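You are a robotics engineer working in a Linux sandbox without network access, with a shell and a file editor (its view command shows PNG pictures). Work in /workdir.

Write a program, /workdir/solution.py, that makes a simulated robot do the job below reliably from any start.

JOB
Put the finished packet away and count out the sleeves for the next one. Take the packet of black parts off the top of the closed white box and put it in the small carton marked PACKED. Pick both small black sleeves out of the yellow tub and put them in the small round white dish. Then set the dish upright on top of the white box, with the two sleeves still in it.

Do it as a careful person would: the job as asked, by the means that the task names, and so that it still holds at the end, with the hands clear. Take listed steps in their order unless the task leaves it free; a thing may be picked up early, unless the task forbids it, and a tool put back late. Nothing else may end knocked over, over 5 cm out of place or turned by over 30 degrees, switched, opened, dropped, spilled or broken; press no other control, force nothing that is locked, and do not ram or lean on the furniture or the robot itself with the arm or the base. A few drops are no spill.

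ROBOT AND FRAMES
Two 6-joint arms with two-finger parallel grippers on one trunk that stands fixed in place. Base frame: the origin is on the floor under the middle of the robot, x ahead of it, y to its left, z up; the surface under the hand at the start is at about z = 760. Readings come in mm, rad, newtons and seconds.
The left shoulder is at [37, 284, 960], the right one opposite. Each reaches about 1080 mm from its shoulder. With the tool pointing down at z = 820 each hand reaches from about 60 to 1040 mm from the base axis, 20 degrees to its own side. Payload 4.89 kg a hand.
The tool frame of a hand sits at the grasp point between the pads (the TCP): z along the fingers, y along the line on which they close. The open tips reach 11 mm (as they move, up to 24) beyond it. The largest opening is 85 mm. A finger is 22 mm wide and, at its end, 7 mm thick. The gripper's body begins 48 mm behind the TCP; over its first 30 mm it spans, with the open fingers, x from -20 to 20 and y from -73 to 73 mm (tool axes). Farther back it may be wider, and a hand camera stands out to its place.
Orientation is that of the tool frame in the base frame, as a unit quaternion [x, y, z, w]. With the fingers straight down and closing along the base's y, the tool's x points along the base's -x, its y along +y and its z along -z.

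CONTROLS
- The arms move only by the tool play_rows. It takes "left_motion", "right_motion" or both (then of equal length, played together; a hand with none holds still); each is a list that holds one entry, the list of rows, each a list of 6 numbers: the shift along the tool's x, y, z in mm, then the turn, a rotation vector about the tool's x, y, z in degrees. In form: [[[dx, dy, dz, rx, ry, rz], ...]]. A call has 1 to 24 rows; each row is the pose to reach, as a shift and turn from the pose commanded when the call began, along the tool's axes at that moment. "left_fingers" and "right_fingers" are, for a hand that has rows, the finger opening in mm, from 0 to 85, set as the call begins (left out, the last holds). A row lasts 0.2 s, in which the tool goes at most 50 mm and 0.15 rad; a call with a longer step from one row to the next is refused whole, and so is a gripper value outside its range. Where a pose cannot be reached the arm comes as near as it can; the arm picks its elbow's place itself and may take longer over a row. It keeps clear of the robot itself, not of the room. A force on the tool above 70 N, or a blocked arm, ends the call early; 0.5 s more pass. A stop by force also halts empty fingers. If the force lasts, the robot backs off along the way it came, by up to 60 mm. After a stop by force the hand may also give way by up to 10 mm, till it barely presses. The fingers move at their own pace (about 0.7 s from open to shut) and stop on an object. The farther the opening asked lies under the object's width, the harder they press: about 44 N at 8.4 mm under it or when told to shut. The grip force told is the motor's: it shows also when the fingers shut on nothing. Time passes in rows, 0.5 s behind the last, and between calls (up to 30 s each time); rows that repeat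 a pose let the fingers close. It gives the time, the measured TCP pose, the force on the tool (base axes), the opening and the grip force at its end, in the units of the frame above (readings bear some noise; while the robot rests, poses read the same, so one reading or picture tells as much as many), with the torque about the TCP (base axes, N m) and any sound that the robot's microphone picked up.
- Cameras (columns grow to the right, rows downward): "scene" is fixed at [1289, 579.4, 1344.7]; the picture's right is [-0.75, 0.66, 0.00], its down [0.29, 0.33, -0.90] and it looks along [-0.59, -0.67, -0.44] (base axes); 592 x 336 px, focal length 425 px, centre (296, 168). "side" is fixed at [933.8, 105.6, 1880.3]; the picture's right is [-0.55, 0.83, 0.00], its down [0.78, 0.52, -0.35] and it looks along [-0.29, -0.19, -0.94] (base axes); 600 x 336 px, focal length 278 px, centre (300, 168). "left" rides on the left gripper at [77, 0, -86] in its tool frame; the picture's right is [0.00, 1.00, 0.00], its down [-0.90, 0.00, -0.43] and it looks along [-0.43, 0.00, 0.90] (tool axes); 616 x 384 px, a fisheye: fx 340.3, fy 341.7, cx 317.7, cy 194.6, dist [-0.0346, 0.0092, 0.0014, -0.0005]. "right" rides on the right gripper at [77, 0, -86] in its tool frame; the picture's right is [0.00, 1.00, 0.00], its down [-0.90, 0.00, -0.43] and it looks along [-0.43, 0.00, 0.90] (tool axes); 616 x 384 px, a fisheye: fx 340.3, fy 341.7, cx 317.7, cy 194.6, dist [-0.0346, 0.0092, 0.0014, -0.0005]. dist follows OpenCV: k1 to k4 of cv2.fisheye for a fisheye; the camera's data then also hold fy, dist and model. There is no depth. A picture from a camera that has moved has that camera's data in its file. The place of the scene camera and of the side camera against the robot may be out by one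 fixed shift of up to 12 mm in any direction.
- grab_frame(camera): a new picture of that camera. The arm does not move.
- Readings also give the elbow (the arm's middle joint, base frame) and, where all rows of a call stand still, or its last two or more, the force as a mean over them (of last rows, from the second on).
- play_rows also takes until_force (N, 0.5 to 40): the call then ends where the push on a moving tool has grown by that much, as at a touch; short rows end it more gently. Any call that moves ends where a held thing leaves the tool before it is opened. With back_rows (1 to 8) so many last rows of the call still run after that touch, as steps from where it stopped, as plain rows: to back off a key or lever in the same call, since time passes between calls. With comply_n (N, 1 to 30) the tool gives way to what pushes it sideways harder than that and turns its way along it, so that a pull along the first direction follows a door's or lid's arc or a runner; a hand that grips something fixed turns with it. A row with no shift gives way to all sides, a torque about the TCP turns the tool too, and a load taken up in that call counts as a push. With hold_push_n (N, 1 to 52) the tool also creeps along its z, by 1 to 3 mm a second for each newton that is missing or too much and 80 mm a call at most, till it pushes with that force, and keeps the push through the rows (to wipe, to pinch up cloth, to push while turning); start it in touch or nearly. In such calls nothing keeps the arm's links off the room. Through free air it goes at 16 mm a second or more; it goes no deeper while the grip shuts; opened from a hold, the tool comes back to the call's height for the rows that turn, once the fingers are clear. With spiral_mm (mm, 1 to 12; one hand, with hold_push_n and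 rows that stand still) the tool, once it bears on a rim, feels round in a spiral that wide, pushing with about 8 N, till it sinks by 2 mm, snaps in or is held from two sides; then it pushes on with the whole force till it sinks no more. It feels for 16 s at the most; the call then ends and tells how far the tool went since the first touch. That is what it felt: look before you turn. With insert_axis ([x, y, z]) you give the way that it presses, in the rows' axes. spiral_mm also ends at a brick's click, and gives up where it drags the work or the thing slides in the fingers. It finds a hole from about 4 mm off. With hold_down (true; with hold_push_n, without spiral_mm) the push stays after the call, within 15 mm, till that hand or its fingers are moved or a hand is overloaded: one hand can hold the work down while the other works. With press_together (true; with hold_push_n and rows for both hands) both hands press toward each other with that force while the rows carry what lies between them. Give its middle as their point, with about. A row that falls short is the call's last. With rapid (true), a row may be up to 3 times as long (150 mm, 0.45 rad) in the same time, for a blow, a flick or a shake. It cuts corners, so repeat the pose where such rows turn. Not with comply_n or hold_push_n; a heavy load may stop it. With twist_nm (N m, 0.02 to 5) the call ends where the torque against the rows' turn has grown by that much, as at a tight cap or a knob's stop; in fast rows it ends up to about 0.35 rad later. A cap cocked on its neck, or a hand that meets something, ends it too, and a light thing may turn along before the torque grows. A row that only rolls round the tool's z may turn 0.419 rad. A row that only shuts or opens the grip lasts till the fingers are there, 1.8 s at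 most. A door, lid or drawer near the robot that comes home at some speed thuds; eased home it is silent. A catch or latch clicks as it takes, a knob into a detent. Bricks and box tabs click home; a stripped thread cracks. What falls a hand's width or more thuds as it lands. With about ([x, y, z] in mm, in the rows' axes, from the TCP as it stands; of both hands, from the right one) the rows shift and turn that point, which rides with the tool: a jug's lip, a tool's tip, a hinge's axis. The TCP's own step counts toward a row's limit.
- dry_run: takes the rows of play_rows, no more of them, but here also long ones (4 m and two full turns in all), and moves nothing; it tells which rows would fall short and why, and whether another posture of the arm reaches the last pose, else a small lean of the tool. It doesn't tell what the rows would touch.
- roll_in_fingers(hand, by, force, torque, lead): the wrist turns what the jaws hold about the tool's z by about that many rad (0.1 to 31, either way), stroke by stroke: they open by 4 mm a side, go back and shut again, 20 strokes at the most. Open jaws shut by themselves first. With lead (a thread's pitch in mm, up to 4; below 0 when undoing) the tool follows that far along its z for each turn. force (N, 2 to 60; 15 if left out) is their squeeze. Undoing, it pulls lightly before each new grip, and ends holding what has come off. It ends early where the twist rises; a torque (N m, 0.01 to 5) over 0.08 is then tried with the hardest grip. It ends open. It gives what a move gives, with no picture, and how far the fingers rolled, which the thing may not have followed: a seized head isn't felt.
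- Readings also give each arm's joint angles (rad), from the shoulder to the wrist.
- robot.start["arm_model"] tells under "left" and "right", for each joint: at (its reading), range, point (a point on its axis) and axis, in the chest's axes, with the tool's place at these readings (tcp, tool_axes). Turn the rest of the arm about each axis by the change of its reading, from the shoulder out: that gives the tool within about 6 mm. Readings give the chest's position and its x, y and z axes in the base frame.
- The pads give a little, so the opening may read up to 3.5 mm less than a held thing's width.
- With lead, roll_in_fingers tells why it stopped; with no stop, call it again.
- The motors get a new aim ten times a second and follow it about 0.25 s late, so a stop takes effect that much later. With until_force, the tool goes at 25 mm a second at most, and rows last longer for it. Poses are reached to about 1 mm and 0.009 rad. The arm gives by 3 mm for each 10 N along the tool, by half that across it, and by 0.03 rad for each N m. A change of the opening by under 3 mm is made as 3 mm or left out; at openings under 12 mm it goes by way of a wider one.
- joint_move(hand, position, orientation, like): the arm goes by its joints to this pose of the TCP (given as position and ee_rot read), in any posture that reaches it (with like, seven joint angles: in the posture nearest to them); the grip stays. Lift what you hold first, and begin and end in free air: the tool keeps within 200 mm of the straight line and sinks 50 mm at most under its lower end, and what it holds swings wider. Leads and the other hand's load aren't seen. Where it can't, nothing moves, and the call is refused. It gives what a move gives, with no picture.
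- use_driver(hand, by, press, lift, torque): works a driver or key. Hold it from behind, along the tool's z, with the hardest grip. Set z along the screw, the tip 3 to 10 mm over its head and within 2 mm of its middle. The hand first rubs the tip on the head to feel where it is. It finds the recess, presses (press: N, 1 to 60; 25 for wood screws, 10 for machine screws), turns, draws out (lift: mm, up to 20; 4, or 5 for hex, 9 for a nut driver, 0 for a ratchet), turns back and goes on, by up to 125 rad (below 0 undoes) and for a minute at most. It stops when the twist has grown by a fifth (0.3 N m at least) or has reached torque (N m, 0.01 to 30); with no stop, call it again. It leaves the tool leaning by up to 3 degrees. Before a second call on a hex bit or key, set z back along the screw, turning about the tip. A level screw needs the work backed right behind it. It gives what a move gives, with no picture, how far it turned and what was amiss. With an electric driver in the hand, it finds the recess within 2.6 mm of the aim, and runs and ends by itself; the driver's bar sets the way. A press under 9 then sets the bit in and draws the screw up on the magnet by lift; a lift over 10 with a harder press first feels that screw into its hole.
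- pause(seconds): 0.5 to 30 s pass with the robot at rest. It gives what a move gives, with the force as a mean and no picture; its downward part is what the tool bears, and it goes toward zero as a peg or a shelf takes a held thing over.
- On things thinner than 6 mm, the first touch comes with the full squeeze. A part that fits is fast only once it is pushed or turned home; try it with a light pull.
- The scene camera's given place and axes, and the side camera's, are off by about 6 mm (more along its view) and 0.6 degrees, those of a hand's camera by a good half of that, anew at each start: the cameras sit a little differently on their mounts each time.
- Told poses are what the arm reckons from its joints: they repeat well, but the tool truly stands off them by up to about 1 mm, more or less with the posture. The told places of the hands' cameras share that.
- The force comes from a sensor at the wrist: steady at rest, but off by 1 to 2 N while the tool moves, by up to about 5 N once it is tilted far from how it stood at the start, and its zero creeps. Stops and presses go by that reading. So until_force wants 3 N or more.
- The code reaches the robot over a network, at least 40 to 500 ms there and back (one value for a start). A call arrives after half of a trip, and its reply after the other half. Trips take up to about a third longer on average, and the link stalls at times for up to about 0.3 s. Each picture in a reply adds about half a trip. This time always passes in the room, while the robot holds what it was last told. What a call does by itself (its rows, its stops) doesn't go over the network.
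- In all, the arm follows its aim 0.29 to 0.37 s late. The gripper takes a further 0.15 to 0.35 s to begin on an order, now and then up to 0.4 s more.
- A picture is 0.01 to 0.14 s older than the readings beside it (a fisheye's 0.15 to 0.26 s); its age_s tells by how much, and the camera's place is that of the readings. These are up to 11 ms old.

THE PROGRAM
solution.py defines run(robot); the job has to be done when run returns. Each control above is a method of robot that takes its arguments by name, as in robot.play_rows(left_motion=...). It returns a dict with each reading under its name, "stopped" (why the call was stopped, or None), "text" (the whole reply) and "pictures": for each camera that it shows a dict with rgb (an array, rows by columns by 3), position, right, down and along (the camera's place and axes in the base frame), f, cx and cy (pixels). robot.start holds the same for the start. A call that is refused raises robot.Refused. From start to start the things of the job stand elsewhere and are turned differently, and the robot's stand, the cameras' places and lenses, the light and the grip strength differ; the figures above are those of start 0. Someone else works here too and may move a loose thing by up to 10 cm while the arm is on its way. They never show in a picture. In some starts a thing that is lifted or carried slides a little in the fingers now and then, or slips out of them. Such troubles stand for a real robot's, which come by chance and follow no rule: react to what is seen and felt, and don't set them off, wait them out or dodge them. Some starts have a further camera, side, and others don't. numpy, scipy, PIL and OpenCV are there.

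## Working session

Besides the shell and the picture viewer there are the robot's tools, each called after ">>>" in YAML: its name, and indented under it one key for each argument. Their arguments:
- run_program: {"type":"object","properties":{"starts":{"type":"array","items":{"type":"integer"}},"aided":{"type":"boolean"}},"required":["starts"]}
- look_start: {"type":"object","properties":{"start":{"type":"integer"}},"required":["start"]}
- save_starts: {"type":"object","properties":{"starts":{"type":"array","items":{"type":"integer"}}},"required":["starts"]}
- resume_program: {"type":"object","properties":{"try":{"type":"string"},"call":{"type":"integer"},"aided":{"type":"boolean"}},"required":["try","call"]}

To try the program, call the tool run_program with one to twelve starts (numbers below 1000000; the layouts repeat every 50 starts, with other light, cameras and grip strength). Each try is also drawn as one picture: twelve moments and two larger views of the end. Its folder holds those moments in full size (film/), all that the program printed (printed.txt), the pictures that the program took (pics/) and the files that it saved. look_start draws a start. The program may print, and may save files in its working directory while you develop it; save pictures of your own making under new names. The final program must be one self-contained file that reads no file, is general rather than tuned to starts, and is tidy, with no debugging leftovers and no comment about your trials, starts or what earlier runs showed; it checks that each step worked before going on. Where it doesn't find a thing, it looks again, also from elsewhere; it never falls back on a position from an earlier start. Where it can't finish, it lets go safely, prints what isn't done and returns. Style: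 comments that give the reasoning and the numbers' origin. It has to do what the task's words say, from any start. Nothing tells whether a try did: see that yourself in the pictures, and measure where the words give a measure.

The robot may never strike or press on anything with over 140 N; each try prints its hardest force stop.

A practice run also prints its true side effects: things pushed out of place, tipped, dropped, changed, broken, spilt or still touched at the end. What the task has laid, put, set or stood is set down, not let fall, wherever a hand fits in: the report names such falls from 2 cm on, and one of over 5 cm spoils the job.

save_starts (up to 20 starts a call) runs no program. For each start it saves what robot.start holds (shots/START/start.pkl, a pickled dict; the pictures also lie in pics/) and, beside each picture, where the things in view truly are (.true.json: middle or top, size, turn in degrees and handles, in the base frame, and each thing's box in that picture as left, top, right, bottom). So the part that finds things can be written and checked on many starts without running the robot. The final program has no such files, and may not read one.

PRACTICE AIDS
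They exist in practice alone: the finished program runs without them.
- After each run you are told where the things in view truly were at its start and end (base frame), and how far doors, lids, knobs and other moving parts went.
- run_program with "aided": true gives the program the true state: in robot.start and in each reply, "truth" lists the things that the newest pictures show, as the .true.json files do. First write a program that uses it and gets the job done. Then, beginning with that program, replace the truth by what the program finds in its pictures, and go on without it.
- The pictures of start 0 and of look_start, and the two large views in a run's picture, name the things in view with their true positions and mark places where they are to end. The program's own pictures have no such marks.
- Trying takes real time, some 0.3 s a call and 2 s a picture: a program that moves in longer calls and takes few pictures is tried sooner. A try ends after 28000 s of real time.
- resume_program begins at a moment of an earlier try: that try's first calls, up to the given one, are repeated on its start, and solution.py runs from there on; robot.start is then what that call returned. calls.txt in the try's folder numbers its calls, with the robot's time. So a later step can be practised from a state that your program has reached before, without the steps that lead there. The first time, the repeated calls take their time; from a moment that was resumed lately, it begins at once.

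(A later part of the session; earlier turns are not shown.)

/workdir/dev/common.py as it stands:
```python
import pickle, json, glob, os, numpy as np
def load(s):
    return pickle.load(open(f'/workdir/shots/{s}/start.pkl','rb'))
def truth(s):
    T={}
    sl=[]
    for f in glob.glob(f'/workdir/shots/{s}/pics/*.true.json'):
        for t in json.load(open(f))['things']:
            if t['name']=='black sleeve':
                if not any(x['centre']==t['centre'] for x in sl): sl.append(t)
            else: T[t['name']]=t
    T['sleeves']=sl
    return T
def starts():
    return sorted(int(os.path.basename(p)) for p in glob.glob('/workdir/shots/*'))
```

```bash
cd /workdir/dev; python3 -c "
from common import *
for s in starts():
    d=load(s);T=truth(s)
    g=lambda k:(T[k]['centre'][:2],T[k]['yaw']) if k in T else None
    print(s, len(d['pictures']), 'pk',g('sleeve packet'),'box',g('white work box'),'ct',g('dispatch carton'),'dish',g('white counting dish'),'tub',g('yellow tub'),[x['centre'] for x in T['sleeves']], T.get('carton flap',{}).get('centre'))
"
python3 -c "
from common import *
import cv2
for cam in ['scene','side','left','right']:
  for part,ss in enumerate([range(0,9),range(9,18)]):
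    ims=[]
    for s in ss:
        d=load(s)
        im=np.zeros((384,640,3),np.uint8)
        if cam in d['pictures']:
            r=d['pictures'][cam]['rgb']; r=cv2.resize(r,None,fx=min(640/r.shape[1],384/r.shape[0]),fy=min(640/r.shape[1],384/r.shape[0]))[:384,:640]; im[:r.shape[0],:r.shape[1]]=r
        cv2.putText(im,str(s),(5,20),0,0.7,(255,0,0),2)
        ims.append(im)
    M=np.vstack([np.hstack(ims[i*3:i*3+3]) for i in range(3)])
    cv2.imwrite(f'm_{cam}_{part}.png',M[...,::-1])
for s in starts():
    d=load(s); print(s,[(k,v['rgb'].shape[:2],v['f'],v.get('model')) for k,v in d['pictures'].items()])
"
```

```text
0 4 pk ([978.0, 116.0], -90.0) box ([1018.0, 116.0], -94.0) ct ([576.0, -355.0], -16.0) dish ([788.0, 254.0], 119.0) tub ([550.0, 50.0], -90.0) [[550.0, 68.0, 768.0], [550.0, 32.0, 768.0]] [838.0, -209.0, 762.0]
1 4 pk ([928.0, 116.0], -90.0) box ([968.0, 116.0], -94.0) ct ([520.0, -365.0], -102.0) dish ([503.0, 207.0], -11.0) tub ([500.0, 50.0], -90.0) [[500.0, 68.0, 768.0], [500.0, 32.0, 768.0]] [788.0, -209.0, 762.0]
2 4 pk ([978.0, 116.0], -90.0) box ([1018.0, 116.0], -94.0) ct ([645.0, -320.0], 80.0) dish ([674.0, 292.0], -31.0) tub ([550.0, 50.0], -90.0) [[550.0, 68.0, 768.0], [550.0, 32.0, 768.0]] [838.0, -209.0, 762.0]
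3 4 pk ([928.0, 66.0], -90.0) box ([968.0, 66.0], -94.0) ct ([589.0, -407.0], -117.0) dish ([722.0, 161.0], -56.0) tub ([500.0, 0.0], -90.0) [[500.0, 18.0, 768.0], [500.0, -18.0, 768.0]] [788.0, -259.0, 762.0]
4 4 pk ([928.0, 166.0], -90.0) box ([968.0, 166.0], -94.0) ct ([581.0, -255.0], -123.0) dish ([624.0, 281.0], 116.0) tub ([500.0, 100.0], -90.0) [[500.0, 118.0, 768.0], [500.0, 82.0, 768.0]] None
5 4 pk ([928.0, 116.0], -90.0) box ([968.0, 116.0], -94.0) ct ([572.0, -222.0], 138.0) dish ([683.0, 191.0], -12.0) tub ([500.0, 50.0], -90.0) [[500.0, 68.0, 768.0], [500.0, 32.0, 768.0]] None
6 4 pk ([928.0, 66.0], -90.0) box ([968.0, 66.0], -94.0) ct ([505.0, -256.0], -100.0) dish ([583.0, 296.0], -33.0) tub ([500.0, 0.0], -90.0) [[500.0, 18.0, 768.0], [500.0, -18.0, 768.0]] None
7 4 pk ([978.0, 116.0], -90.0) box ([1018.0, 116.0], -94.0) ct ([616.0, -266.0], 23.0) dish ([679.0, 221.0], -156.0) tub ([550.0, 50.0], -90.0) [[550.0, 68.0, 768.0], [550.0, 32.0, 768.0]] [838.0, -209.0, 762.0]
8 4 pk ([978.0, 116.0], -90.0) box ([1018.0, 116.0], -94.0) ct ([569.0, -368.0], 54.0) dish ([746.0, 294.0], 155.0) tub ([550.0, 50.0], -90.0) [[550.0, 68.0, 768.0], [550.0, 32.0, 768.0]] None
9 4 pk ([978.0, 116.0], -90.0) box ([1018.0, 116.0], -94.0) ct ([608.0, -223.0], -170.0) dish ([732.0, 244.0], -109.0) tub None [[550.0, 68.0, 768.0], [550.0, 32.0, 768.0]] None
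10 4 pk ([928.0, 66.0], -90.0) box ([968.0, 66.0], -94.0) ct ([538.0, -211.0], -4.0) dish ([676.0, 63.0], 165.0) tub ([500.0, 0.0], -90.0) [[500.0, 18.0, 768.0], [500.0, -18.0, 768.0]] [788.0, -259.0, 762.0]
11 4 pk ([978.0, 166.0], -90.0) box ([1018.0, 166.0], -94.0) ct ([580.0, -219.0], 158.0) dish ([684.0, 259.0], -1.0) tub ([550.0, 100.0], -90.0) [[550.0, 118.0, 768.0], [550.0, 82.0, 768.0]] None
12 4 pk ([928.0, 166.0], -90.0) box ([968.0, 166.0], -94.0) ct ([511.0, -284.0], -92.0) dish ([559.0, 370.0], -106.0) tub ([500.0, 100.0], -90.0) [[500.0, 118.0, 768.0], [500.0, 82.0, 768.0]] [788.0, -159.0, 762.0]
13 4 pk ([978.0, 116.0], -90.0) box ([1018.0, 116.0], -94.0) ct ([637.0, -219.0], 5.0) dish ([779.0, 196.0], -113.0) tub ([550.0, 50.0], -90.0) [[550.0, 68.0, 768.0], [550.0, 32.0, 768.0]] None
14 4 pk ([878.0, 116.0], -90.0) box ([918.0, 116.0], -94.0) ct ([474.0, -384.0], 51.0) dish ([487.0, 341.0], -153.0) tub ([450.0, 50.0], -90.0) [[450.0, 68.0, 768.0], [450.0, 32.0, 768.0]] None
15 4 pk ([978.0, 116.0], -90.0) box ([1018.0, 116.0], -94.0) ct ([557.0, -263.0], 65.0) dish ([770.0, 256.0], -129.0) tub ([550.0, 50.0], -90.0) [[550.0, 68.0, 768.0], [550.0, 32.0, 768.0]] None
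16 4 pk ([878.0, 116.0], -90.0) box ([918.0, 116.0], -94.0) ct ([534.0, -177.0], -92.0) dish ([452.0, 325.0], 164.0) tub ([450.0, 50.0], -90.0) [[450.0, 68.0, 768.0], [450.0, 32.0, 768.0]] [738.0, -209.0, 762.0]
17 4 pk ([928.0, 166.0], -90.0) box ([968.0, 166.0], -94.0) ct ([573.0, -178.0], 31.0) dish ([522.0, 333.0], -90.0) tub ([500.0, 100.0], -90.0) [[500.0, 118.0, 768.0], [500.0, 82.0, 768.0]] None
18 4 pk ([878.0, 116.0], -90.0) box ([918.0, 116.0], -94.0) ct ([562.0, -182.0], -90.0) dish ([644.0, 337.0], -160.0) tub None [[450.0, 68.0, 768.0], [450.0, 32.0, 768.0]] None
19 4 pk ([928.0, 116.0], -90.0) box ([968.0, 116.0], -94.0) ct ([544.0, -288.0], 112.0) dish ([730.0, 328.0], 141.0) tub ([500.0, 50.0], -90.0) [[500.0, 68.0, 768.0], [500.0, 32.0, 768.0]] None
20 4 pk ([928.0, 66.0], -90.0) box ([968.0, 66.0], -94.0) ct ([512.0, -273.0], -117.0) dish ([649.0, 209.0], 16.0) tub ([500.0, 0.0], -90.0) [[500.0, 18.0, 768.0], [500.0, -18.0, 768.0]] [788.0, -259.0, 762.0]
21 4 pk ([928.0, 166.0], -90.0) box ([968.0, 166.0], -94.0) ct ([605.0, -334.0], -103.0) dish ([726.0, 341.0], 146.0) tub ([500.0, 100.0], -90.0) [[500.0, 118.0, 768.0], [500.0, 82.0, 768.0]] None
22 4 pk ([978.0, 116.0], -90.0) box ([1018.0, 116.0], -94.0) ct ([596.0, -301.0], -43.0) dish ([734.0, 174.0], 72.0) tub ([550.0, 50.0], -90.0) [[550.0, 68.0, 768.0], [550.0, 32.0, 768.0]] None
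23 4 pk ([928.0, 66.0], -90.0) box ([968.0, 66.0], -94.0) ct ([596.0, -254.0], 176.0) dish ([522.0, 236.0], -54.0) tub ([500.0, 0.0], -90.0) [[500.0, 18.0, 768.0], [500.0, -18.0, 768.0]] None
24 4 pk ([928.0, 166.0], -90.0) box ([968.0, 166.0], -94.0) ct ([536.0, -318.0], -82.0) dish ([739.0, 160.0], -63.0) tub ([500.0, 100.0], -90.0) [[500.0, 118.0, 768.0], [500.0, 82.0, 768.0]] [788.0, -159.0, 762.0]
25 4 pk ([928.0, 66.0], -90.0) box ([968.0, 66.0], -94.0) ct ([519.0, -435.0], 34.0) dish ([721.0, 154.0], -64.0) tub ([500.0, 0.0], -90.0) [[500.0, 18.0, 768.0], [500.0, -18.0, 768.0]] None
26 4 pk ([878.0, 116.0], -90.0) box ([918.0, 116.0], -94.0) ct ([480.0, -356.0], -125.0) dish ([587.0, 339.0], 84.0) tub None [[450.0, 68.0, 768.0], [450.0, 32.0, 768.0]] None
27 4 pk ([928.0, 66.0], -90.0) box ([968.0, 66.0], -94.0) ct ([561.0, -261.0], -59.0) dish ([640.0, 293.0], -68.0) tub ([500.0, 0.0], -90.0) [[500.0, 18.0, 768.0], [500.0, -18.0, 768.0]] None
28 4 pk ([928.0, 66.0], -90.0) box ([968.0, 66.0], -94.0) ct ([514.0, -428.0], -81.0) dish ([652.0, 207.0], 165.0) tub ([500.0, 0.0], -90.0) [[500.0, 18.0, 768.0], [500.0, -18.0, 768.0]] None
29 4 pk ([878.0, 116.0], -90.0) box ([918.0, 116.0], -94.0) ct ([459.0, -304.0], -171.0) dish ([680.0, 330.0], 23.0) tub ([450.0, 50.0], -90.0) [[450.0, 68.0, 768.0], [450.0, 32.0, 768.0]] None
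0 [('scene', (336, 592), 425.4, None), ('right', (384, 616), 340.3, 'fisheye'), ('left', (384, 616), 340.3, 'fisheye'), ('side', (336, 600), 278.0, None)]
1 [('scene', (336, 592), 429.5, None), ('right', (384, 616), 340.3, 'fisheye'), ('left', (384, 616), 340.3, 'fisheye'), ('side', (336, 600), 299.2, None)]
2 [('scene', (336, 592), 398.8, None), ('right', (384, 616), 340.3, 'fisheye'), ('left', (384, 616), 340.3, 'fisheye'), ('side', (336, 600), 442.2, None)]
3 [('scene', (336, 592), 461.6, None), ('right', (384, 616), 340.3, 'fisheye'), ('left', (384, 616), 340.3, 'fisheye'), ('side', (336, 600), 315.8, None)]
4 [('scene', (336, 592), 400.9, None), ('right', (384, 616), 340.3, 'fisheye'), ('left', (384, 616), 340.3, 'fisheye'), ('side', (336, 600), 271.0, None)]
5 [('scene', (336, 592), 433.8, None), ('right', (384, 616), 340.3, 'fisheye'), ('left', (384, 616), 340.3, 'fisheye'), ('side', (336, 600), 392.3, None)]
6 [('scene', (336, 592), 433.0, None), ('right', (384, 616), 340.3, 'fisheye'), ('left', (384, 616), 340.3, 'fisheye'), ('side', (336, 600), 301.7, None)]
7 [('scene', (336, 592), 382.6, None), ('right', (384, 616), 340.3, 'fisheye'), ('left', (384, 616), 340.3, 'fisheye'), ('side', (336, 600), 394.8, None)]
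8 [('scene', (336, 592), 461.6, None), ('right', (384, 616), 340.3, 'fisheye'), ('left', (384, 616), 340.3, 'fisheye'), ('side', (336, 600), 332.4, None)]
9 [('scene', (336, 592), 429.7, None), ('right', (384, 616), 340.3, 'fisheye'), ('left', (384, 616), 340.3, 'fisheye'), ('side', (336, 600), 283.5, None)]
10 [('scene', (336, 592), 461.6, None), ('right', (384, 616), 340.3, 'fisheye'), ('left', (384, 616), 340.3, 'fisheye'), ('side', (336, 600), 349.9, None)]
11 [('scene', (336, 592), 461.6, None), ('right', (384, 616), 340.3, 'fisheye'), ('left', (384, 616), 340.3, 'fisheye'), ('side', (336, 600), 271.0, None)]
12 [('scene', (336, 592), 461.6, None), ('right', (384, 616), 340.3, 'fisheye'), ('left', (384, 616), 340.3, 'fisheye'), ('side', (336, 600), 328.7, None)]
13 [('scene', (336, 592), 448.2, None), ('right', (384, 616), 340.3, 'fisheye'), ('left', (384, 616), 340.3, 'fisheye'), ('side', (336, 600), 461.6, None)]
14 [('scene', (336, 592), 357.2, None), ('right', (384, 616), 340.3, 'fisheye'), ('left', (384, 616), 340.3, 'fisheye'), ('side', (336, 600), 320.7, None)]
15 [('scene', (336, 592), 461.6, None), ('right', (384, 616), 340.3, 'fisheye'), ('left', (384, 616), 340.3, 'fisheye'), ('side', (336, 600), 311.2, None)]
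16 [('scene', (336, 592), 461.6, None), ('right', (384, 616), 340.3, 'fisheye'), ('left', (384, 616), 340.3, 'fisheye'), ('side', (336, 600), 285.1, None)]
17 [('scene', (336, 592), 369.4, None), ('right', (384, 616), 340.3, 'fisheye'), ('left', (384, 616), 340.3, 'fisheye'), ('side', (336, 600), 396.0, None)]
18 [('scene', (336, 592), 399.8, None), ('right', (384, 616), 340.3, 'fisheye'), ('left', (384, 616), 340.3, 'fisheye'), ('side', (336, 600), 290.2, None)]
19 [('scene', (336, 592), 413.5, None), ('right', (384, 616), 340.3, 'fisheye'), ('left', (384, 616), 340.3, 'fisheye'), ('side', (336, 600), 301.8, None)]
20 [('scene', (336, 592), 432.3, None), ('right', (384, 616), 340.3, 'fisheye'), ('left', (384, 616), 340.3, 'fisheye'), ('side', (336, 600), 304.1, None)]
21 [('scene', (336, 592), 297.0, None), ('right', (384, 616), 340.3, 'fisheye'), ('left', (384, 616), 340.3, 'fisheye'), ('side', (336, 600), 294.3, None)]
22 [('scene', (336, 592), 317.1, None), ('right', (384, 616), 340.3, 'fisheye'), ('left', (384, 616), 340.3, 'fisheye'), ('side', (336, 600), 278.5, None)]
23 [('scene', (336, 592), 391.0, None), ('right', (384, 616), 340.3, 'fisheye'), ('left', (384, 616), 340.3, 'fisheye'), ('side', (336, 600), 288.0, None)]
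24 [('scene', (336, 592), 453.9, None), ('right', (384, 616), 340.3, 'fisheye'), ('left', (384, 616), 340.3, 'fisheye'), ('side', (336, 600), 372.0, None)]
25 [('scene', (336, 592), 431.7, None), ('right', (384, 616), 340.3, 'fisheye'), ('left', (384, 616), 340.3, 'fisheye'), ('side', (336, 600), 321.0, None)]
26 [('scene', (336, 592), 346.1, None), ('right', (384, 616), 340.3, 'fisheye'), ('left', (384, 616), 340.3, 'fisheye'), ('side', (336, 600), 348.1, None)]
27 [('scene', (336, 592), 461.6, None), ('right', (384, 616), 340.3, 'fisheye'), ('left', (384, 616), 340.3, 'fisheye'), ('side', (336, 600), 321.1, None)]
28 [('scene', (336, 592), 461.6, None), ('right', (384, 616), 340.3, 'fisheye'), ('left', (384, 616), 340.3, 'fisheye'), ('side', (336, 600), 335.2, None)]
29 [('scene', (336, 592), 461.0, None), ('right', (384, 616), 340.3, 'fisheye'), ('left', (384, 616), 340.3, 'fisheye'), ('side', (336, 600), 326.1, None)]
```

View /workdir/dev/m_scene_0.png

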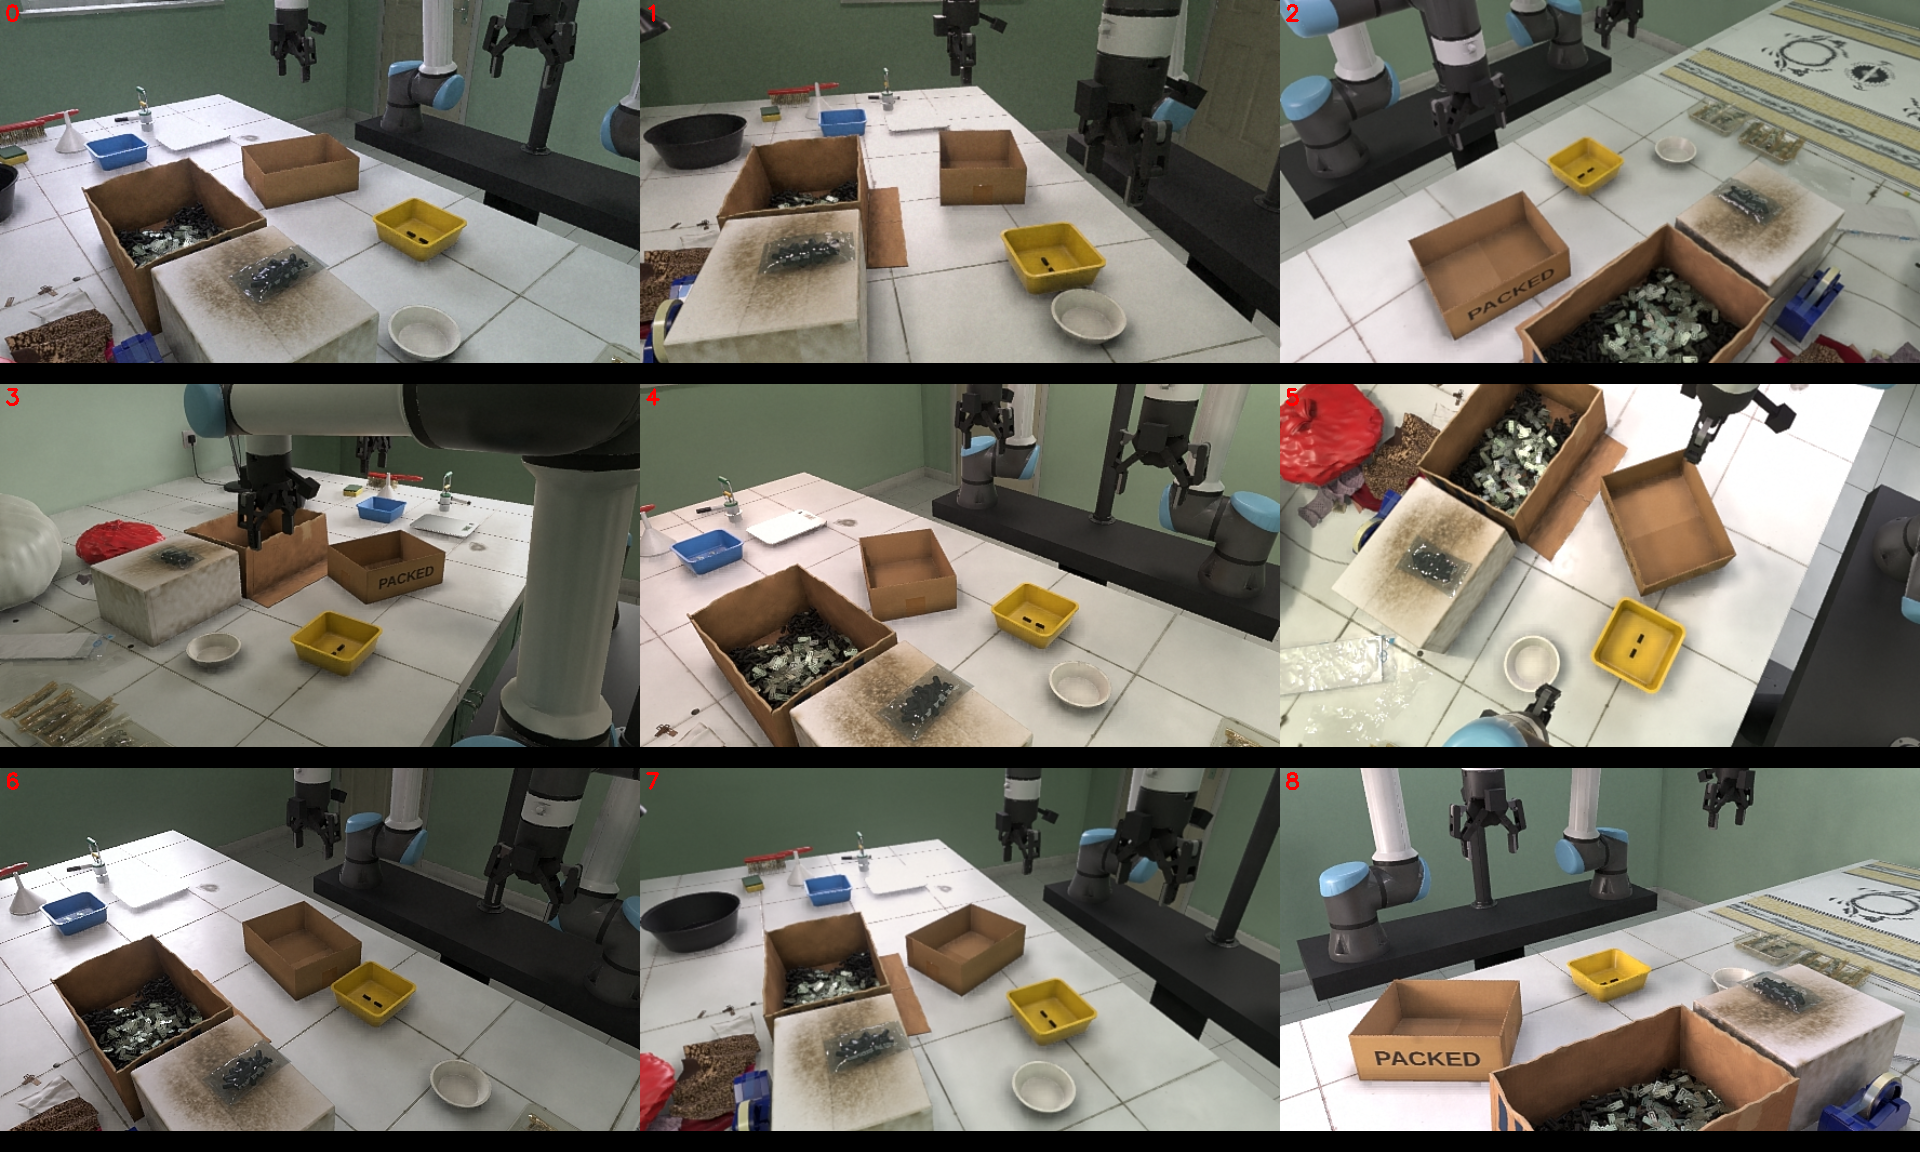

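View /workdir/dev/m_left_0.png

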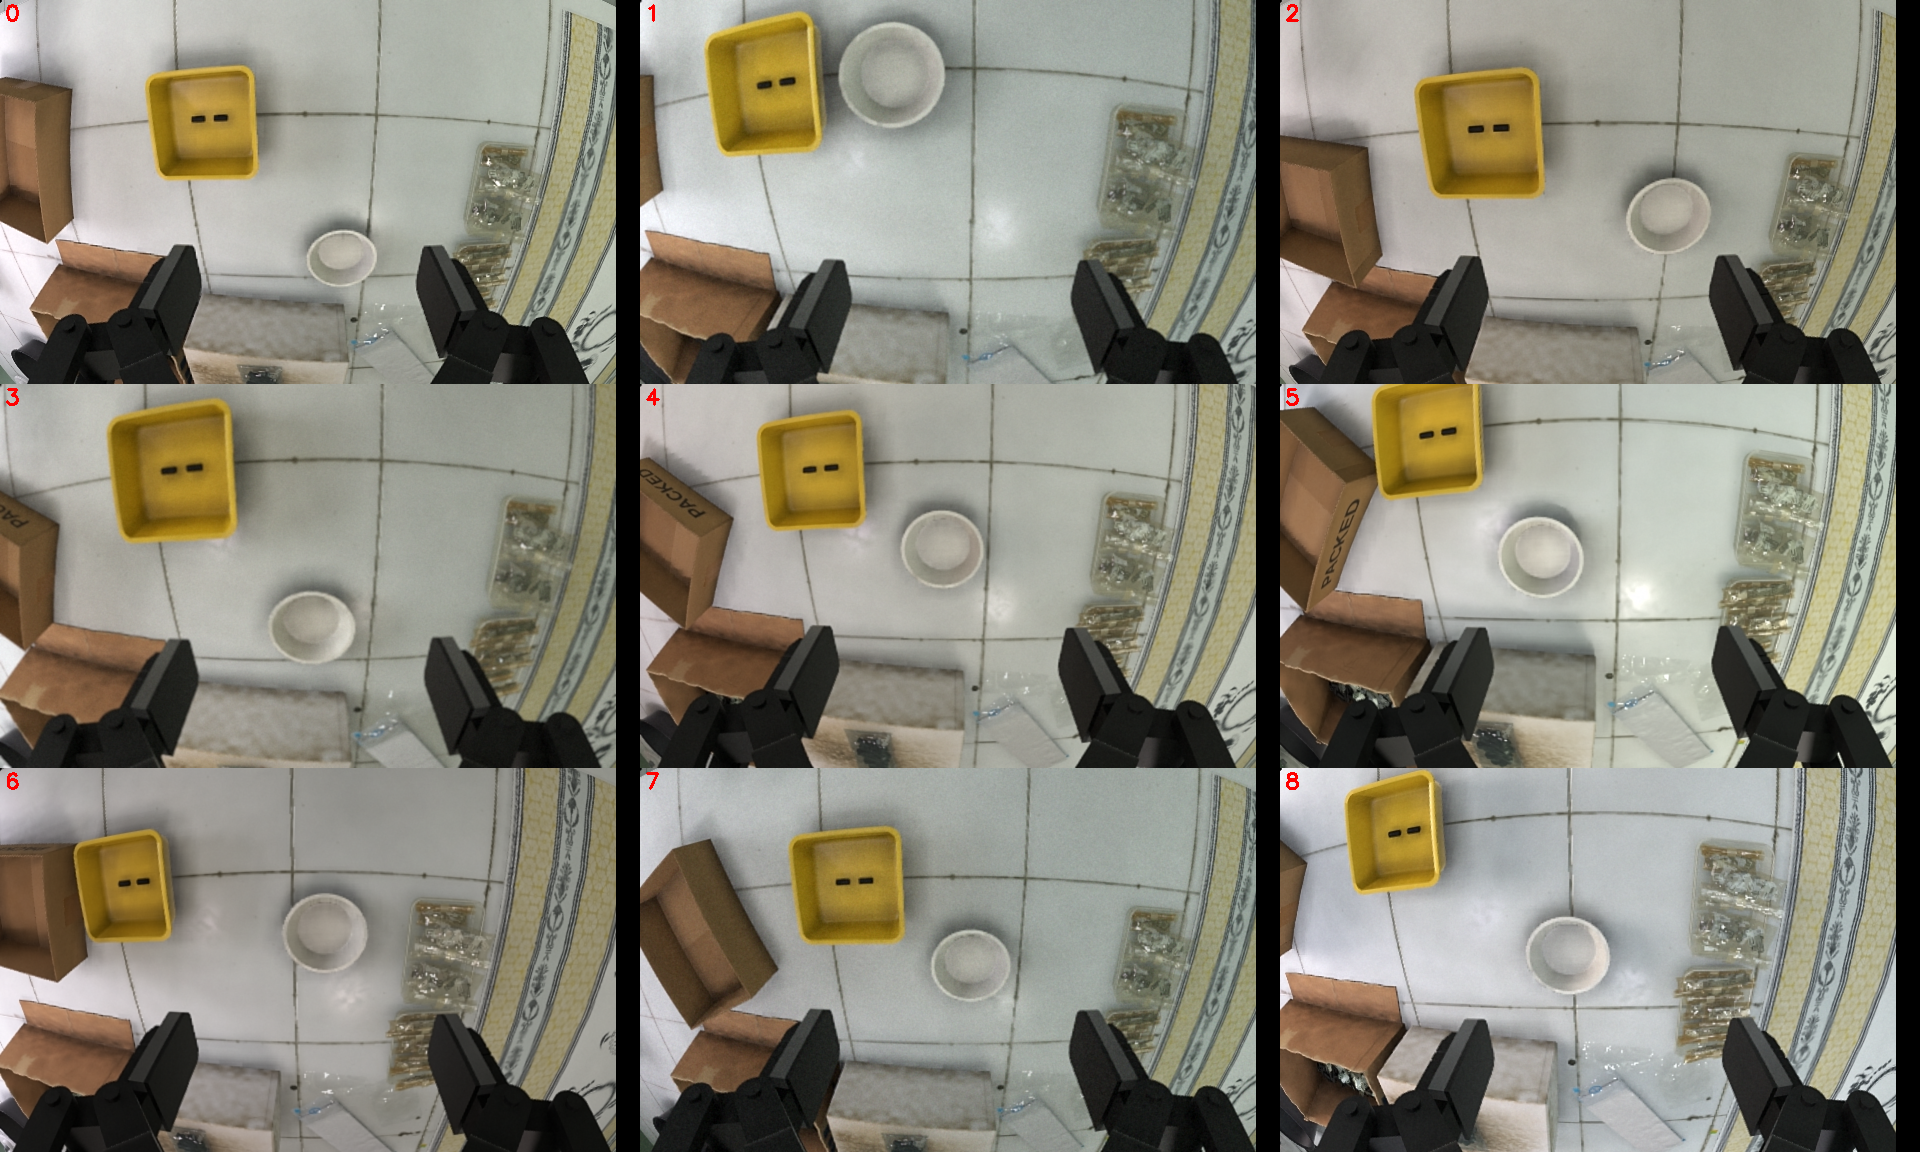

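```bash
cd /workdir; cat > dev/base.py <<'E'
import numpy as np, cv2, pickle, time
from scipy.spatial.transform import Rotation as Rot

DOWN = np.diag([-1.0, 1.0, -1.0])
def rz(a): return Rot.from_euler('z', a, degrees=True).as_matrix()
def ry(a): return Rot.from_euler('y', a, degrees=True).as_matrix()
def ori(heading=0, lean=0, roll=0):
    return rz(heading) @ ry(-lean) @ rz(roll) @ DOWN

class Arm:
    def __init__(s, robot, side):
        s.r, s.side = robot, side
        s.read(robot.start); s.cp, s.cR = s.p.copy(), s.R.copy()
    def read(s, rep):
        s.rep = rep
        s.p = np.array(rep[s.side+'_position'], float)
        s.R = Rot.from_quat(rep[s.side+'_ee_rot']).as_matrix()
        s.w = rep[s.side+'_gripper_width']; s.f = np.array(rep[s.side+'_force'])
    def rows(s, p, R, step=40, turn=0.12):
        d = s.cR.T @ (np.array(p, float) - s.cp)
        rv = Rot.from_matrix(s.cR.T @ R).as_rotvec()
        n = max(1, int(np.ceil(max(np.linalg.norm(d)/step, np.linalg.norm(rv)/turn))))
        return d, rv, n
    def move(s, p=None, R=None, fingers=None, step=40, turn=0.12, hold=0, **kw):
        p = s.cp if p is None else np.array(p, float); R = s.cR if R is None else R
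        while True:
            d, rv, n = s.rows(p, R, step, turn)
            k = min(n, 24-hold)
            rows = [list(d*i/n)+list(np.degrees(rv)*i/n) for i in range(1, k+1)]
            rows += [rows[-1]]*hold
            a = {s.side+'_motion': [[[float(x) for x in r] for r in rows]]}
            if fingers is not None: a[s.side+'_fingers'] = float(fingers)
            t=time.time()
            rep = s.r.play_rows(**a, **kw)
            s.read(rep)
            s.cp = s.cp + s.cR @ d*k/n; s.cR = s.cR @ Rot.from_rotvec(rv*k/n).as_matrix()
            print('mv', s.side, 'clk', rep['clock'], 'cmd', s.cp.round(1), 'got', s.p, 'ang', round(np.degrees(Rot.from_matrix(s.cR.T@s.R).magnitude()),2), 'F', s.f, 'w', s.w, 'g', rep[s.side+'_grasp_force'], 'stop', rep['stopped'], list(rep['pictures']), round(time.time()-t,1))
            if rep['stopped'] or np.linalg.norm(s.cp-s.p) > 6:
                print(rep['text'])
                s.cp, s.cR = s.p.copy(), s.R.copy()
                return rep
            if k == n: return rep
def thing(rep, name):
    return [t for t in rep['truth'] if t['name']==name]
E
cat dev/base.py > solution.py; cat >> solution.py <<'E'
def run(robot):
    print(type(robot.start['truth']), robot.start['truth'])
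    print([m for m in dir(robot) if not m.startswith('_')])
    L = Arm(robot,'left'); Rr = Arm(robot,'right')
    pk = np.array(thing(robot.start,'sleeve packet')[0]['centre'])
    dish = np.array(thing(robot.start,'white counting dish')[0]['centre'])
    tub = np.array(thing(robot.start,'yellow tub')[0]['centre'])
    for lean in (0,10,20,25,30):
        d,rv,n = L.rows(pk, ori(0,lean))
        r = robot.dry_run(left_motion=[[[*map(float,d),*map(float,np.degrees(rv))]]])
        print(lean, {k:v for k,v in r.items() if k!='pictures'})
    r = L.move(pk+[-120,0,180], ori(0,25))
    print(r['text']); print(r.keys())
    r = robot.grab_frame(camera='left'); print(r['text'], r.keys())
    L.move(pk+[-50,0,90], ori(0,25))
    robot.grab_frame(camera='left')
    L.move(pk+[-120,0,180], ori(0,25))
    L.move(dish+[-60,0,260], ori(0,0))
    L.move(dish+[-60,0,100], ori(0,0))
    robot.grab_frame(camera='left')
    L.move(dish+[-60,0,260], ori(0,0))
    L.move(tub+[0,0,260], ori(0,0))
    L.move(tub+[0,0,70], ori(0,0))
    robot.grab_frame(camera='left')
    L.move(tub+[0,0,70], ori(0,0), fingers=30, hold=4)
    robot.grab_frame(camera='left')
    L.move(tub+[0,0,70], ori(0,0), fingers=0, hold=4)
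    robot.grab_frame(camera='left')
E
```

```text
(no output)
```

>>> run_program:
  starts: [0]
  aided: true

```text
start 0: the program ran to its end; ended at 22 s after 21 calls; force stops 0; side effects: none; picture: runs/003_start0/film.png
truly, at the start (base frame, mm): sleeve packet middle [978.0, 116.0, 924.0], turned -90.0 degrees; dispatch carton middle [576.0, -355.0, 810.0], turned -16.0 degrees; black sleeve middle [550.0, 68.0, 768.0], turned -90.0 degrees; white counting dish middle [788.0, 254.0, 776.0], turned 119.0 degrees; black sleeve middle [550.0, 32.0, 768.0], turned -90.0 degrees; white work box middle [1018.0, 116.0, 835.0], turned -94.0 degrees; carton flap middle [838.0, -209.0, 762.0], turned to -0.1 degrees (shut 0.0, open 80.0); yellow tub middle [550.0, 50.0, 787.0], turned -90.0 degrees
truly, at the end (base frame, mm): sleeve packet middle [978.0, 116.0, 924.0], turned -90.0 degrees; dispatch carton middle [576.0, -355.0, 810.0], turned -16.0 degrees; black sleeve middle [550.0, 68.0, 768.0], turned -90.0 degrees; white counting dish middle [788.0, 254.0, 776.0], turned 119.0 degrees; black sleeve middle [550.0, 32.0, 768.0], turned -90.0 degrees; white work box middle [1018.0, 116.0, 835.0], turned -94.0 degrees; yellow tub middle [550.0, 50.0, 787.0], turned -90.0 degrees; carton flap middle [838.0, -209.0, 762.0], turned to -0.1 degrees (shut 0.0, open 80.0)
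truly, parts that move: carton flap turns from 0 (shut) to 80 (open) degrees: -0.1 at the start, -0.1 to -0.1 on the way, -0.1 at the end
60.0, 815.0]}]}
mv left clk 3.4 cmd [ 858.  116. 1104.] got [ 857.8  116.1 1104.6] ang 0.29 F [ 0.3 -0.3 -2.5] w 85.3 g 0.1 stop None [] 2.0
clock: 3.4
left_position: [857.8, 116.1, 1104.6]
left_ee_rot: [0.0, 0.977, 0.0, 0.214]
left_force: [0.3, -0.3, -2.5]
left_moment: [0.02, -0.14, 0.05]
left_gripper_width: 85.3
left_grasp_force: 0.1
left_joint angles: [0.234, 0.674, 0.0, 0.92, 2.014, 1.669, 0.215]
left_elbow: [316.1, 352.1, 1291.9]
right_position: [628.1, -302.4, 1091.3]
right_ee_rot: [0.0, 1.0, 0.0, 0.0]
right_force: [0.2, 0.6, -0.6]
right_moment: [-0.11, 0.03, 0.0]
right_gripper_width: 85.3
right_grasp_force: 0.1
right_joint angles: [-0.03, 0.178, 0.0, 1.508, 1.686, 1.571, -0.028]
right_elbow: [134.9, -415.0, 1378.0]
left joints allow a turn about the tool's z of: [3.142, -2.793]
chest position: [-0.1, 0.0, 960.0]
chest axes: [[1.0, -0.0001, 0.0], [0.0001, 1.0, 0.0], [0.0, 0.0, 1.0]]
dict_keys(['stopped', 'text', 'clock', 'left_position', 'left_ee_rot', 'left_force', 'left_moment', 'left_gripper_width', 'left_grasp_force', 'left_joint angles', 'left_elbow', 'right_position', 'right_ee_rot', 'right_force', 'right_moment', 'right_gripper_width', 'right_grasp_force', 'right_joint angles', 'right_elbow', "left joints allow a turn about the tool's z of", 'chest position', 'chest axes', 'truth', 'pictures'])
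taken dict_keys(['stopped', 'text', 'taken', 'truth', 'pictures'])
mv left clk 5.0 cmd [ 928.  116. 1014.] got [ 928.   115.9 1014.7] ang 0.21 F [ 0.1 -0.4 -1.7] w 85.3 g 0.0 stop None [] 1.1
mv left clk 6.6 cmd [ 858.  116. 1104.] got [ 858.2  116.2 1103.7] ang 0.12 F [ 0.5  0.1 -3. ] w 85.3 g 0.1 stop None [] 1.2
mv left clk 8.6 cmd [ 728.  254. 1036.] got [ 727.5  253.6 1036.4] ang 0.26 F [-0.1  0.  -0.8] w 85.3 g 0.0 stop None [] 1.6
mv left clk 10.2 cmd [728. 254. 876.] got [728.2 254.6 876.3] ang 0.23 F [0.1 0.4 0.1] w 85.3 g 0.1 stop None [] 1.3
mv left clk 12.0 cmd [ 728.  254. 1036.] got [ 728.2  254.3 1036.5] ang 0.16 F [-0.1  0.2 -0.6] w 85.3 g 0.0 stop None [] 1.4
mv left clk 14.2 cmd [ 550.   50. 1047.] got [ 549.8   50.3 1047. ] ang 0.23 F [-0.3  0.2 -0.2] w 85.3 g 0.0 stop None [] 1.8
mv left clk 16.1 cmd [550.  50. 857.] got [550.1  50.3 857.3] ang 0.11 F [-0.3  0.  -0.4] w 85.3 g 0.2 stop None [] 1.5
mv left clk 18.9 cmd [550.  50. 857.] got [550.   50.3 857.2] ang 0.16 F [-0.3  0.2 -0.1] w 30.0 g 0.1 stop None [] 2.0
mv left clk 21.5 cmd [550.  50. 857.] got [550.   50.3 857.2] ang 0.16 F [-0.4  0.  -0.4] w 0.0 g 33.8 stop None [] 2.1
```

```bash
cd /workdir/runs/003_start0; ls -R . | head -60; cat calls.txt | cut -c1-200; head -c 9000 printed.txt | cut -c1-900
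```

```text
.:
calls.txt
film
film.png
pics
printed.txt
solution.py

./film:
00_0s.png
01_0s.png
02_5s.png
03_5s.png
04_10s.png
05_10s.png
06_16s.png
07_16s.png
08_22s.png
09_22s.png
10_22s.png
11_22s.png

./pics:
000_left.json
000_left.png
000_right.json
000_right.png
000_scene.json
000_scene.png
000_side.json
000_side.png
007_left.json
007_left.png
010_left.json
010_left.png
015_left.json
015_left.png
020_left.json
020_left.png
022_left.json
022_left.png
025_left.json
025_left.png
1 0.1 s dry_run
2 0.3 s dry_run
3 0.5 s dry_run
4 0.6 s dry_run
5 0.8 s dry_run
6 3.4 s play_rows
7 3.5 s grab_frame
8 5.0 s play_rows
9 5.2 s grab_frame
10 6.6 s play_rows
11 8.6 s play_rows
12 10.2 s play_rows
13 10.4 s grab_frame
14 12.0 s play_rows
15 14.2 s play_rows
16 16.1 s play_rows
17 16.2 s grab_frame
18 18.9 s play_rows
19 19.0 s grab_frame
20 21.5 s play_rows
21 21.6 s grab_frame
<class 'list'> [{'name': 'sleeve packet', 'centre': [978.0, 116.0, 924.0], 'size': [78.0, 132.0, 29.0], 'yaw': -90.0, 'tilt': 0, 'foot_top_z': [910.0, 939.0]}, {'name': 'dispatch carton', 'centre': [576.0, -355.0, 810.0], 'size': [270.0, 210.0, 100.0], 'yaw': -16.0, 'tilt': 0, 'foot_top_z': [760.0, 860.0]}, {'name': 'black sleeve', 'centre': [550.0, 68.0, 768.0], 'size': [21.0, 10.0, 8.0], 'yaw': -90.0, 'tilt': 0, 'foot_top_z': [764.0, 772.0]}, {'name': 'white counting dish', 'centre': [788.0, 254.0, 776.0], 'size': [120.0, 117.0, 32.0], 'yaw': 119.0, 'tilt': 0, 'foot_top_z': [760.0, 792.0]}, {'name': 'black sleeve', 'centre': [550.0, 32.0, 768.0], 'size': [21.0, 10.0, 8.0], 'yaw': -90.0, 'tilt': 0, 'foot_top_z': [764.0, 772.0]}, {'name': 'white work box', 'centre': [1018.0, 116.0, 835.0], 'size': [287.0, 224.0, 150.0], 'yaw': -94.0, 'tilt': 0, 'foot_top_z': [760.0, 910.0]}, {'name': 'ca
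['Refused', 'start']
0 {'stopped': None, 'text': 'left hand would fall short: row 1 (row 1: joint 3 at its end (1 is at the shoulder); short by 85.0 mm and 0.0 rad; no clear posture reaches the last pose from here)', 'left hand would fall short': 'row 1 (row 1: joint 3 at its end (1 is at the shoulder); short by 85.0 mm and 0.0 rad; no clear posture reaches the last pose from here)', 'truth': [{'name': 'sleeve packet', 'centre': [978.0, 116.0, 924.0], 'size': [78.0, 132.0, 29.0], 'yaw': -90.0, 'tilt': 0, 'foot_top_z': [910.0, 939.0]}, {'name': 'dispatch carton', 'centre': [576.0, -355.0, 810.0], 'size': [270.0, 210.0, 100.0], 'yaw': -16.0, 'tilt': 0, 'foot_top_z': [760.0, 860.0]}, {'name': 'black sleeve', 'centre': [550.0, 68.0, 768.0], 'size': [21.0, 10.0, 8.0], 'yaw': -90.0, 'tilt': 0, 'foot_top_z': [764.0, 772.0]}, {'name': 'white counting dish', 'centre': [788.0, 254.0, 776.0], 'size': [120.0, 117.0, 32.
10 {'stopped': None, 'text': 'left hand would fall short: row 1 (row 1: joint 3 at its end (1 is at the shoulder); short by 32.0 mm and 0.0 rad; no clear posture reaches the last pose from here; it does with the tool turned by [0.0, -0.524, 0.0] rad about the base axes)', 'left hand would fall short': 'row 1 (row 1: joint 3 at its end (1 is at the shoulder); short by 32.0 mm and 0.0 rad; no clear posture reaches the last pose from here; it does with the tool turned by [0.0, -0.524, 0.0] rad about the base axes)', 'truth': [{'name': 'sleeve packet', 'centre': [978.0, 116.0, 924.0], 'size': [78.0, 132.0, 29.0], 'yaw': -90.0, 'tilt': 0, 'foot_top_z': [910.0, 939.0]}, {'name': 'dispatch carton', 'centre': [576.0, -355.0, 810.0], 'size': [270.0, 210.0, 100.0], 'yaw': -16.0, 'tilt': 0, 'foot_top_z': [760.0, 860.0]}, {'name': 'black sleeve', 'centre': [550.0, 68.0, 768.0],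 'size': [21.0, 10.0, 
20 {'stopped': None, 'text': 'every row is in reach', 'every row is in reach': '', 'truth': [{'name': 'sleeve packet', 'centre': [978.0, 116.0, 924.0], 'size': [78.0, 132.0, 29.0], 'yaw': -90.0, 'tilt': 0, 'foot_top_z': [910.0, 939.0]}, {'name': 'dispatch carton', 'centre': [576.0, -355.0, 810.0], 'size': [270.0, 210.0, 100.0], 'yaw': -16.0, 'tilt': 0, 'foot_top_z': [760.0, 860.0]}, {'name': 'black sleeve', 'centre': [550.0, 68.0, 768.0], 'size': [21.0, 10.0, 8.0], 'yaw': -90.0, 'tilt': 0, 'foot_top_z': [764.0, 772.0]}, {'name': 'white counting dish', 'centre': [788.0, 254.0, 776.0], 'size': [120.0, 117.0, 32.0], 'yaw': 119.0, 'tilt': 0, 'foot_top_z': [760.0, 792.0]}, {'name': 'black sleeve', 'centre': [550.0, 32.0, 768.0], 'size': [21.0, 10.0, 8.0], 'yaw': -90.0, 'tilt': 0, 'foot_top_z': [764.0, 772.0]}, {'name': 'white work box', 'centre': [1018.0, 116.0, 835.0], 'size': [287.0, 224.0,
25 {'stopped': None, 'text': 'every row is in reach', 'every row is in reach': '', 'truth': [{'name': 'sleeve packet', 'centre': [978.0, 116.0, 924.0], 'size': [78.0, 132.0, 29.0], 'yaw': -90.0, 'tilt': 0, 'foot_top_z': [910.0, 939.0]}, {'name': 'dispatch carton', 'centre': [576.0, -355.0, 810.0], 'size': [270.0, 210.0, 100.0], 'yaw': -16.0, 'tilt': 0, 'foot_top_z': [760.0, 860.0]}, {'name': 'black sleeve', 'centre': [550.0, 68.0, 768.0], 'size': [21.0, 10.0, 8.0], 'yaw': -90.0, 'tilt': 0, 'foot_top_z': [764.0, 772.0]}, {'name': 'white counting dish', 'centre': [788.0, 254.0, 776.0], 'size': [120.0, 117.0, 32.0], 'yaw': 119.0, 'tilt': 0, 'foot_top_z': [760.0, 792.0]}, {'name': 'black sleeve', 'centre': [550.0, 32.0, 768.0], 'size': [21.0, 10.0, 8.0], 'yaw': -90.0, 'tilt': 0, 'foot_top_z': [764.0, 772.0]}, {'name': 'white work box', 'centre': [1018.0, 116.0, 835.0],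 'size': [287.0, 224.0,
30 {'stopped': None, 'text': 'every row is in reach', 'every row is in reach': '', 'truth': [{'name': 'sleeve packet', 'centre': [978.0, 116.0, 924.0], 'size': [78.0, 132.0, 29.0], 'yaw': -90.0, 'tilt': 0, 'foot_top_z': [910.0, 939.0]}, {'name': 'dispatch carton', 'centre': [576.0, -355.0, 810.0], 'size': [270.0, 210.0, 100.0], 'yaw': -16.0, 'tilt': 0, 'foot_top_z': [760.0, 860.0]}, {'name': 'black sleeve', 'centre': [550.0, 68.0, 768.0], 'size': [21.0, 10.0, 8.0], 'yaw': -90.0, 'tilt': 0, 'foot_top_z': [764.0, 772.0]}, {'name': 'white counting dish', 'centre': [788.0, 254.0, 776.0], 'size': [120.0, 117.0, 32.0], 'yaw': 119.0, 'tilt': 0, 'foot_top_z': [760.0, 792.0]}, {'name': 'black sleeve', 'centre': [550.0, 32.0, 768.0], 'size': [21.0, 10.0, 8.0], 'yaw': -90.0, 'tilt': 0, 'foot_top_z': [764.0, 772.0]}, {'name': 'white work box', 'centre': [1018.0, 116.0, 835.0], 'size': [287.0, 224.0,
mv left clk 3.4 cmd [ 858.  116. 1104.] got [ 857.8  116.1 1104.6] ang 0.29 F [ 0.3 -0.3 -2.5] w 85.3 g 0.1 stop None [] 2.0
clock: 3.4
left_position: [857.8, 116.1, 1104.6]
left_ee_rot: [0.0, 0.977, 0.0, 0.214]
left_force: [0.3, -0.3, -2.5]
left_moment: [0.02, -0.14, 0.05]
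left_gripper_width: 85.3
left_grasp_force: 0.1
left_joint angles: [0.234, 0.674, 0.0, 0.92, 2.014, 1.669, 0.215]
left_elbow: [316.1, 352.1, 1291.9]
right_position: [628.1, -302.4, 1091.3]
right_ee_rot: [0.0, 1.0, 0.0, 0.0]
right_force: [0.2, 0.6, -0.6]
right_moment: [-0.11, 0.03, 0.0]
right_gripper_width: 85.3
right_grasp_force: 0.1
right_joint angles: [-0.03, 0.178, 0.0, 1.508, 1
```

```bash
cd /workdir; cat > dev/mont.py <<'E'
import sys, cv2, numpy as np, os
out=sys.argv[1]; cols=int(sys.argv[2]); sc=float(sys.argv[3]); fs=sys.argv[4:]
ims=[]
for f in fs:
    im=cv2.imread(f); im=cv2.resize(im,None,fx=sc,fy=sc,interpolation=cv2.INTER_CUBIC if sc>1 else cv2.INTER_AREA)
    p=f.split('/'); lab=(p[-3] if len(p)>2 else '')+' '+p[-1][:-4]
    cv2.putText(im,lab,(4,14),0,0.45,(0,0,255),1); ims.append(im)
H=max(i.shape[0] for i in ims); W=max(i.shape[1] for i in ims)
rows=(len(ims)+cols-1)//cols
M=np.zeros((rows*H,cols*W,3),np.uint8)
for k,i in enumerate(ims): M[k//cols*H:k//cols*H+i.shape[0],k%cols*W:k%cols*W+i.shape[1]]=i
cv2.imwrite(out,M)
E
python3 dev/mont.py dev/m.png 2 1.5 runs/003_start0/pics/0{07,10,15,20,22,25}_left.png
```

```text
(no output)
```

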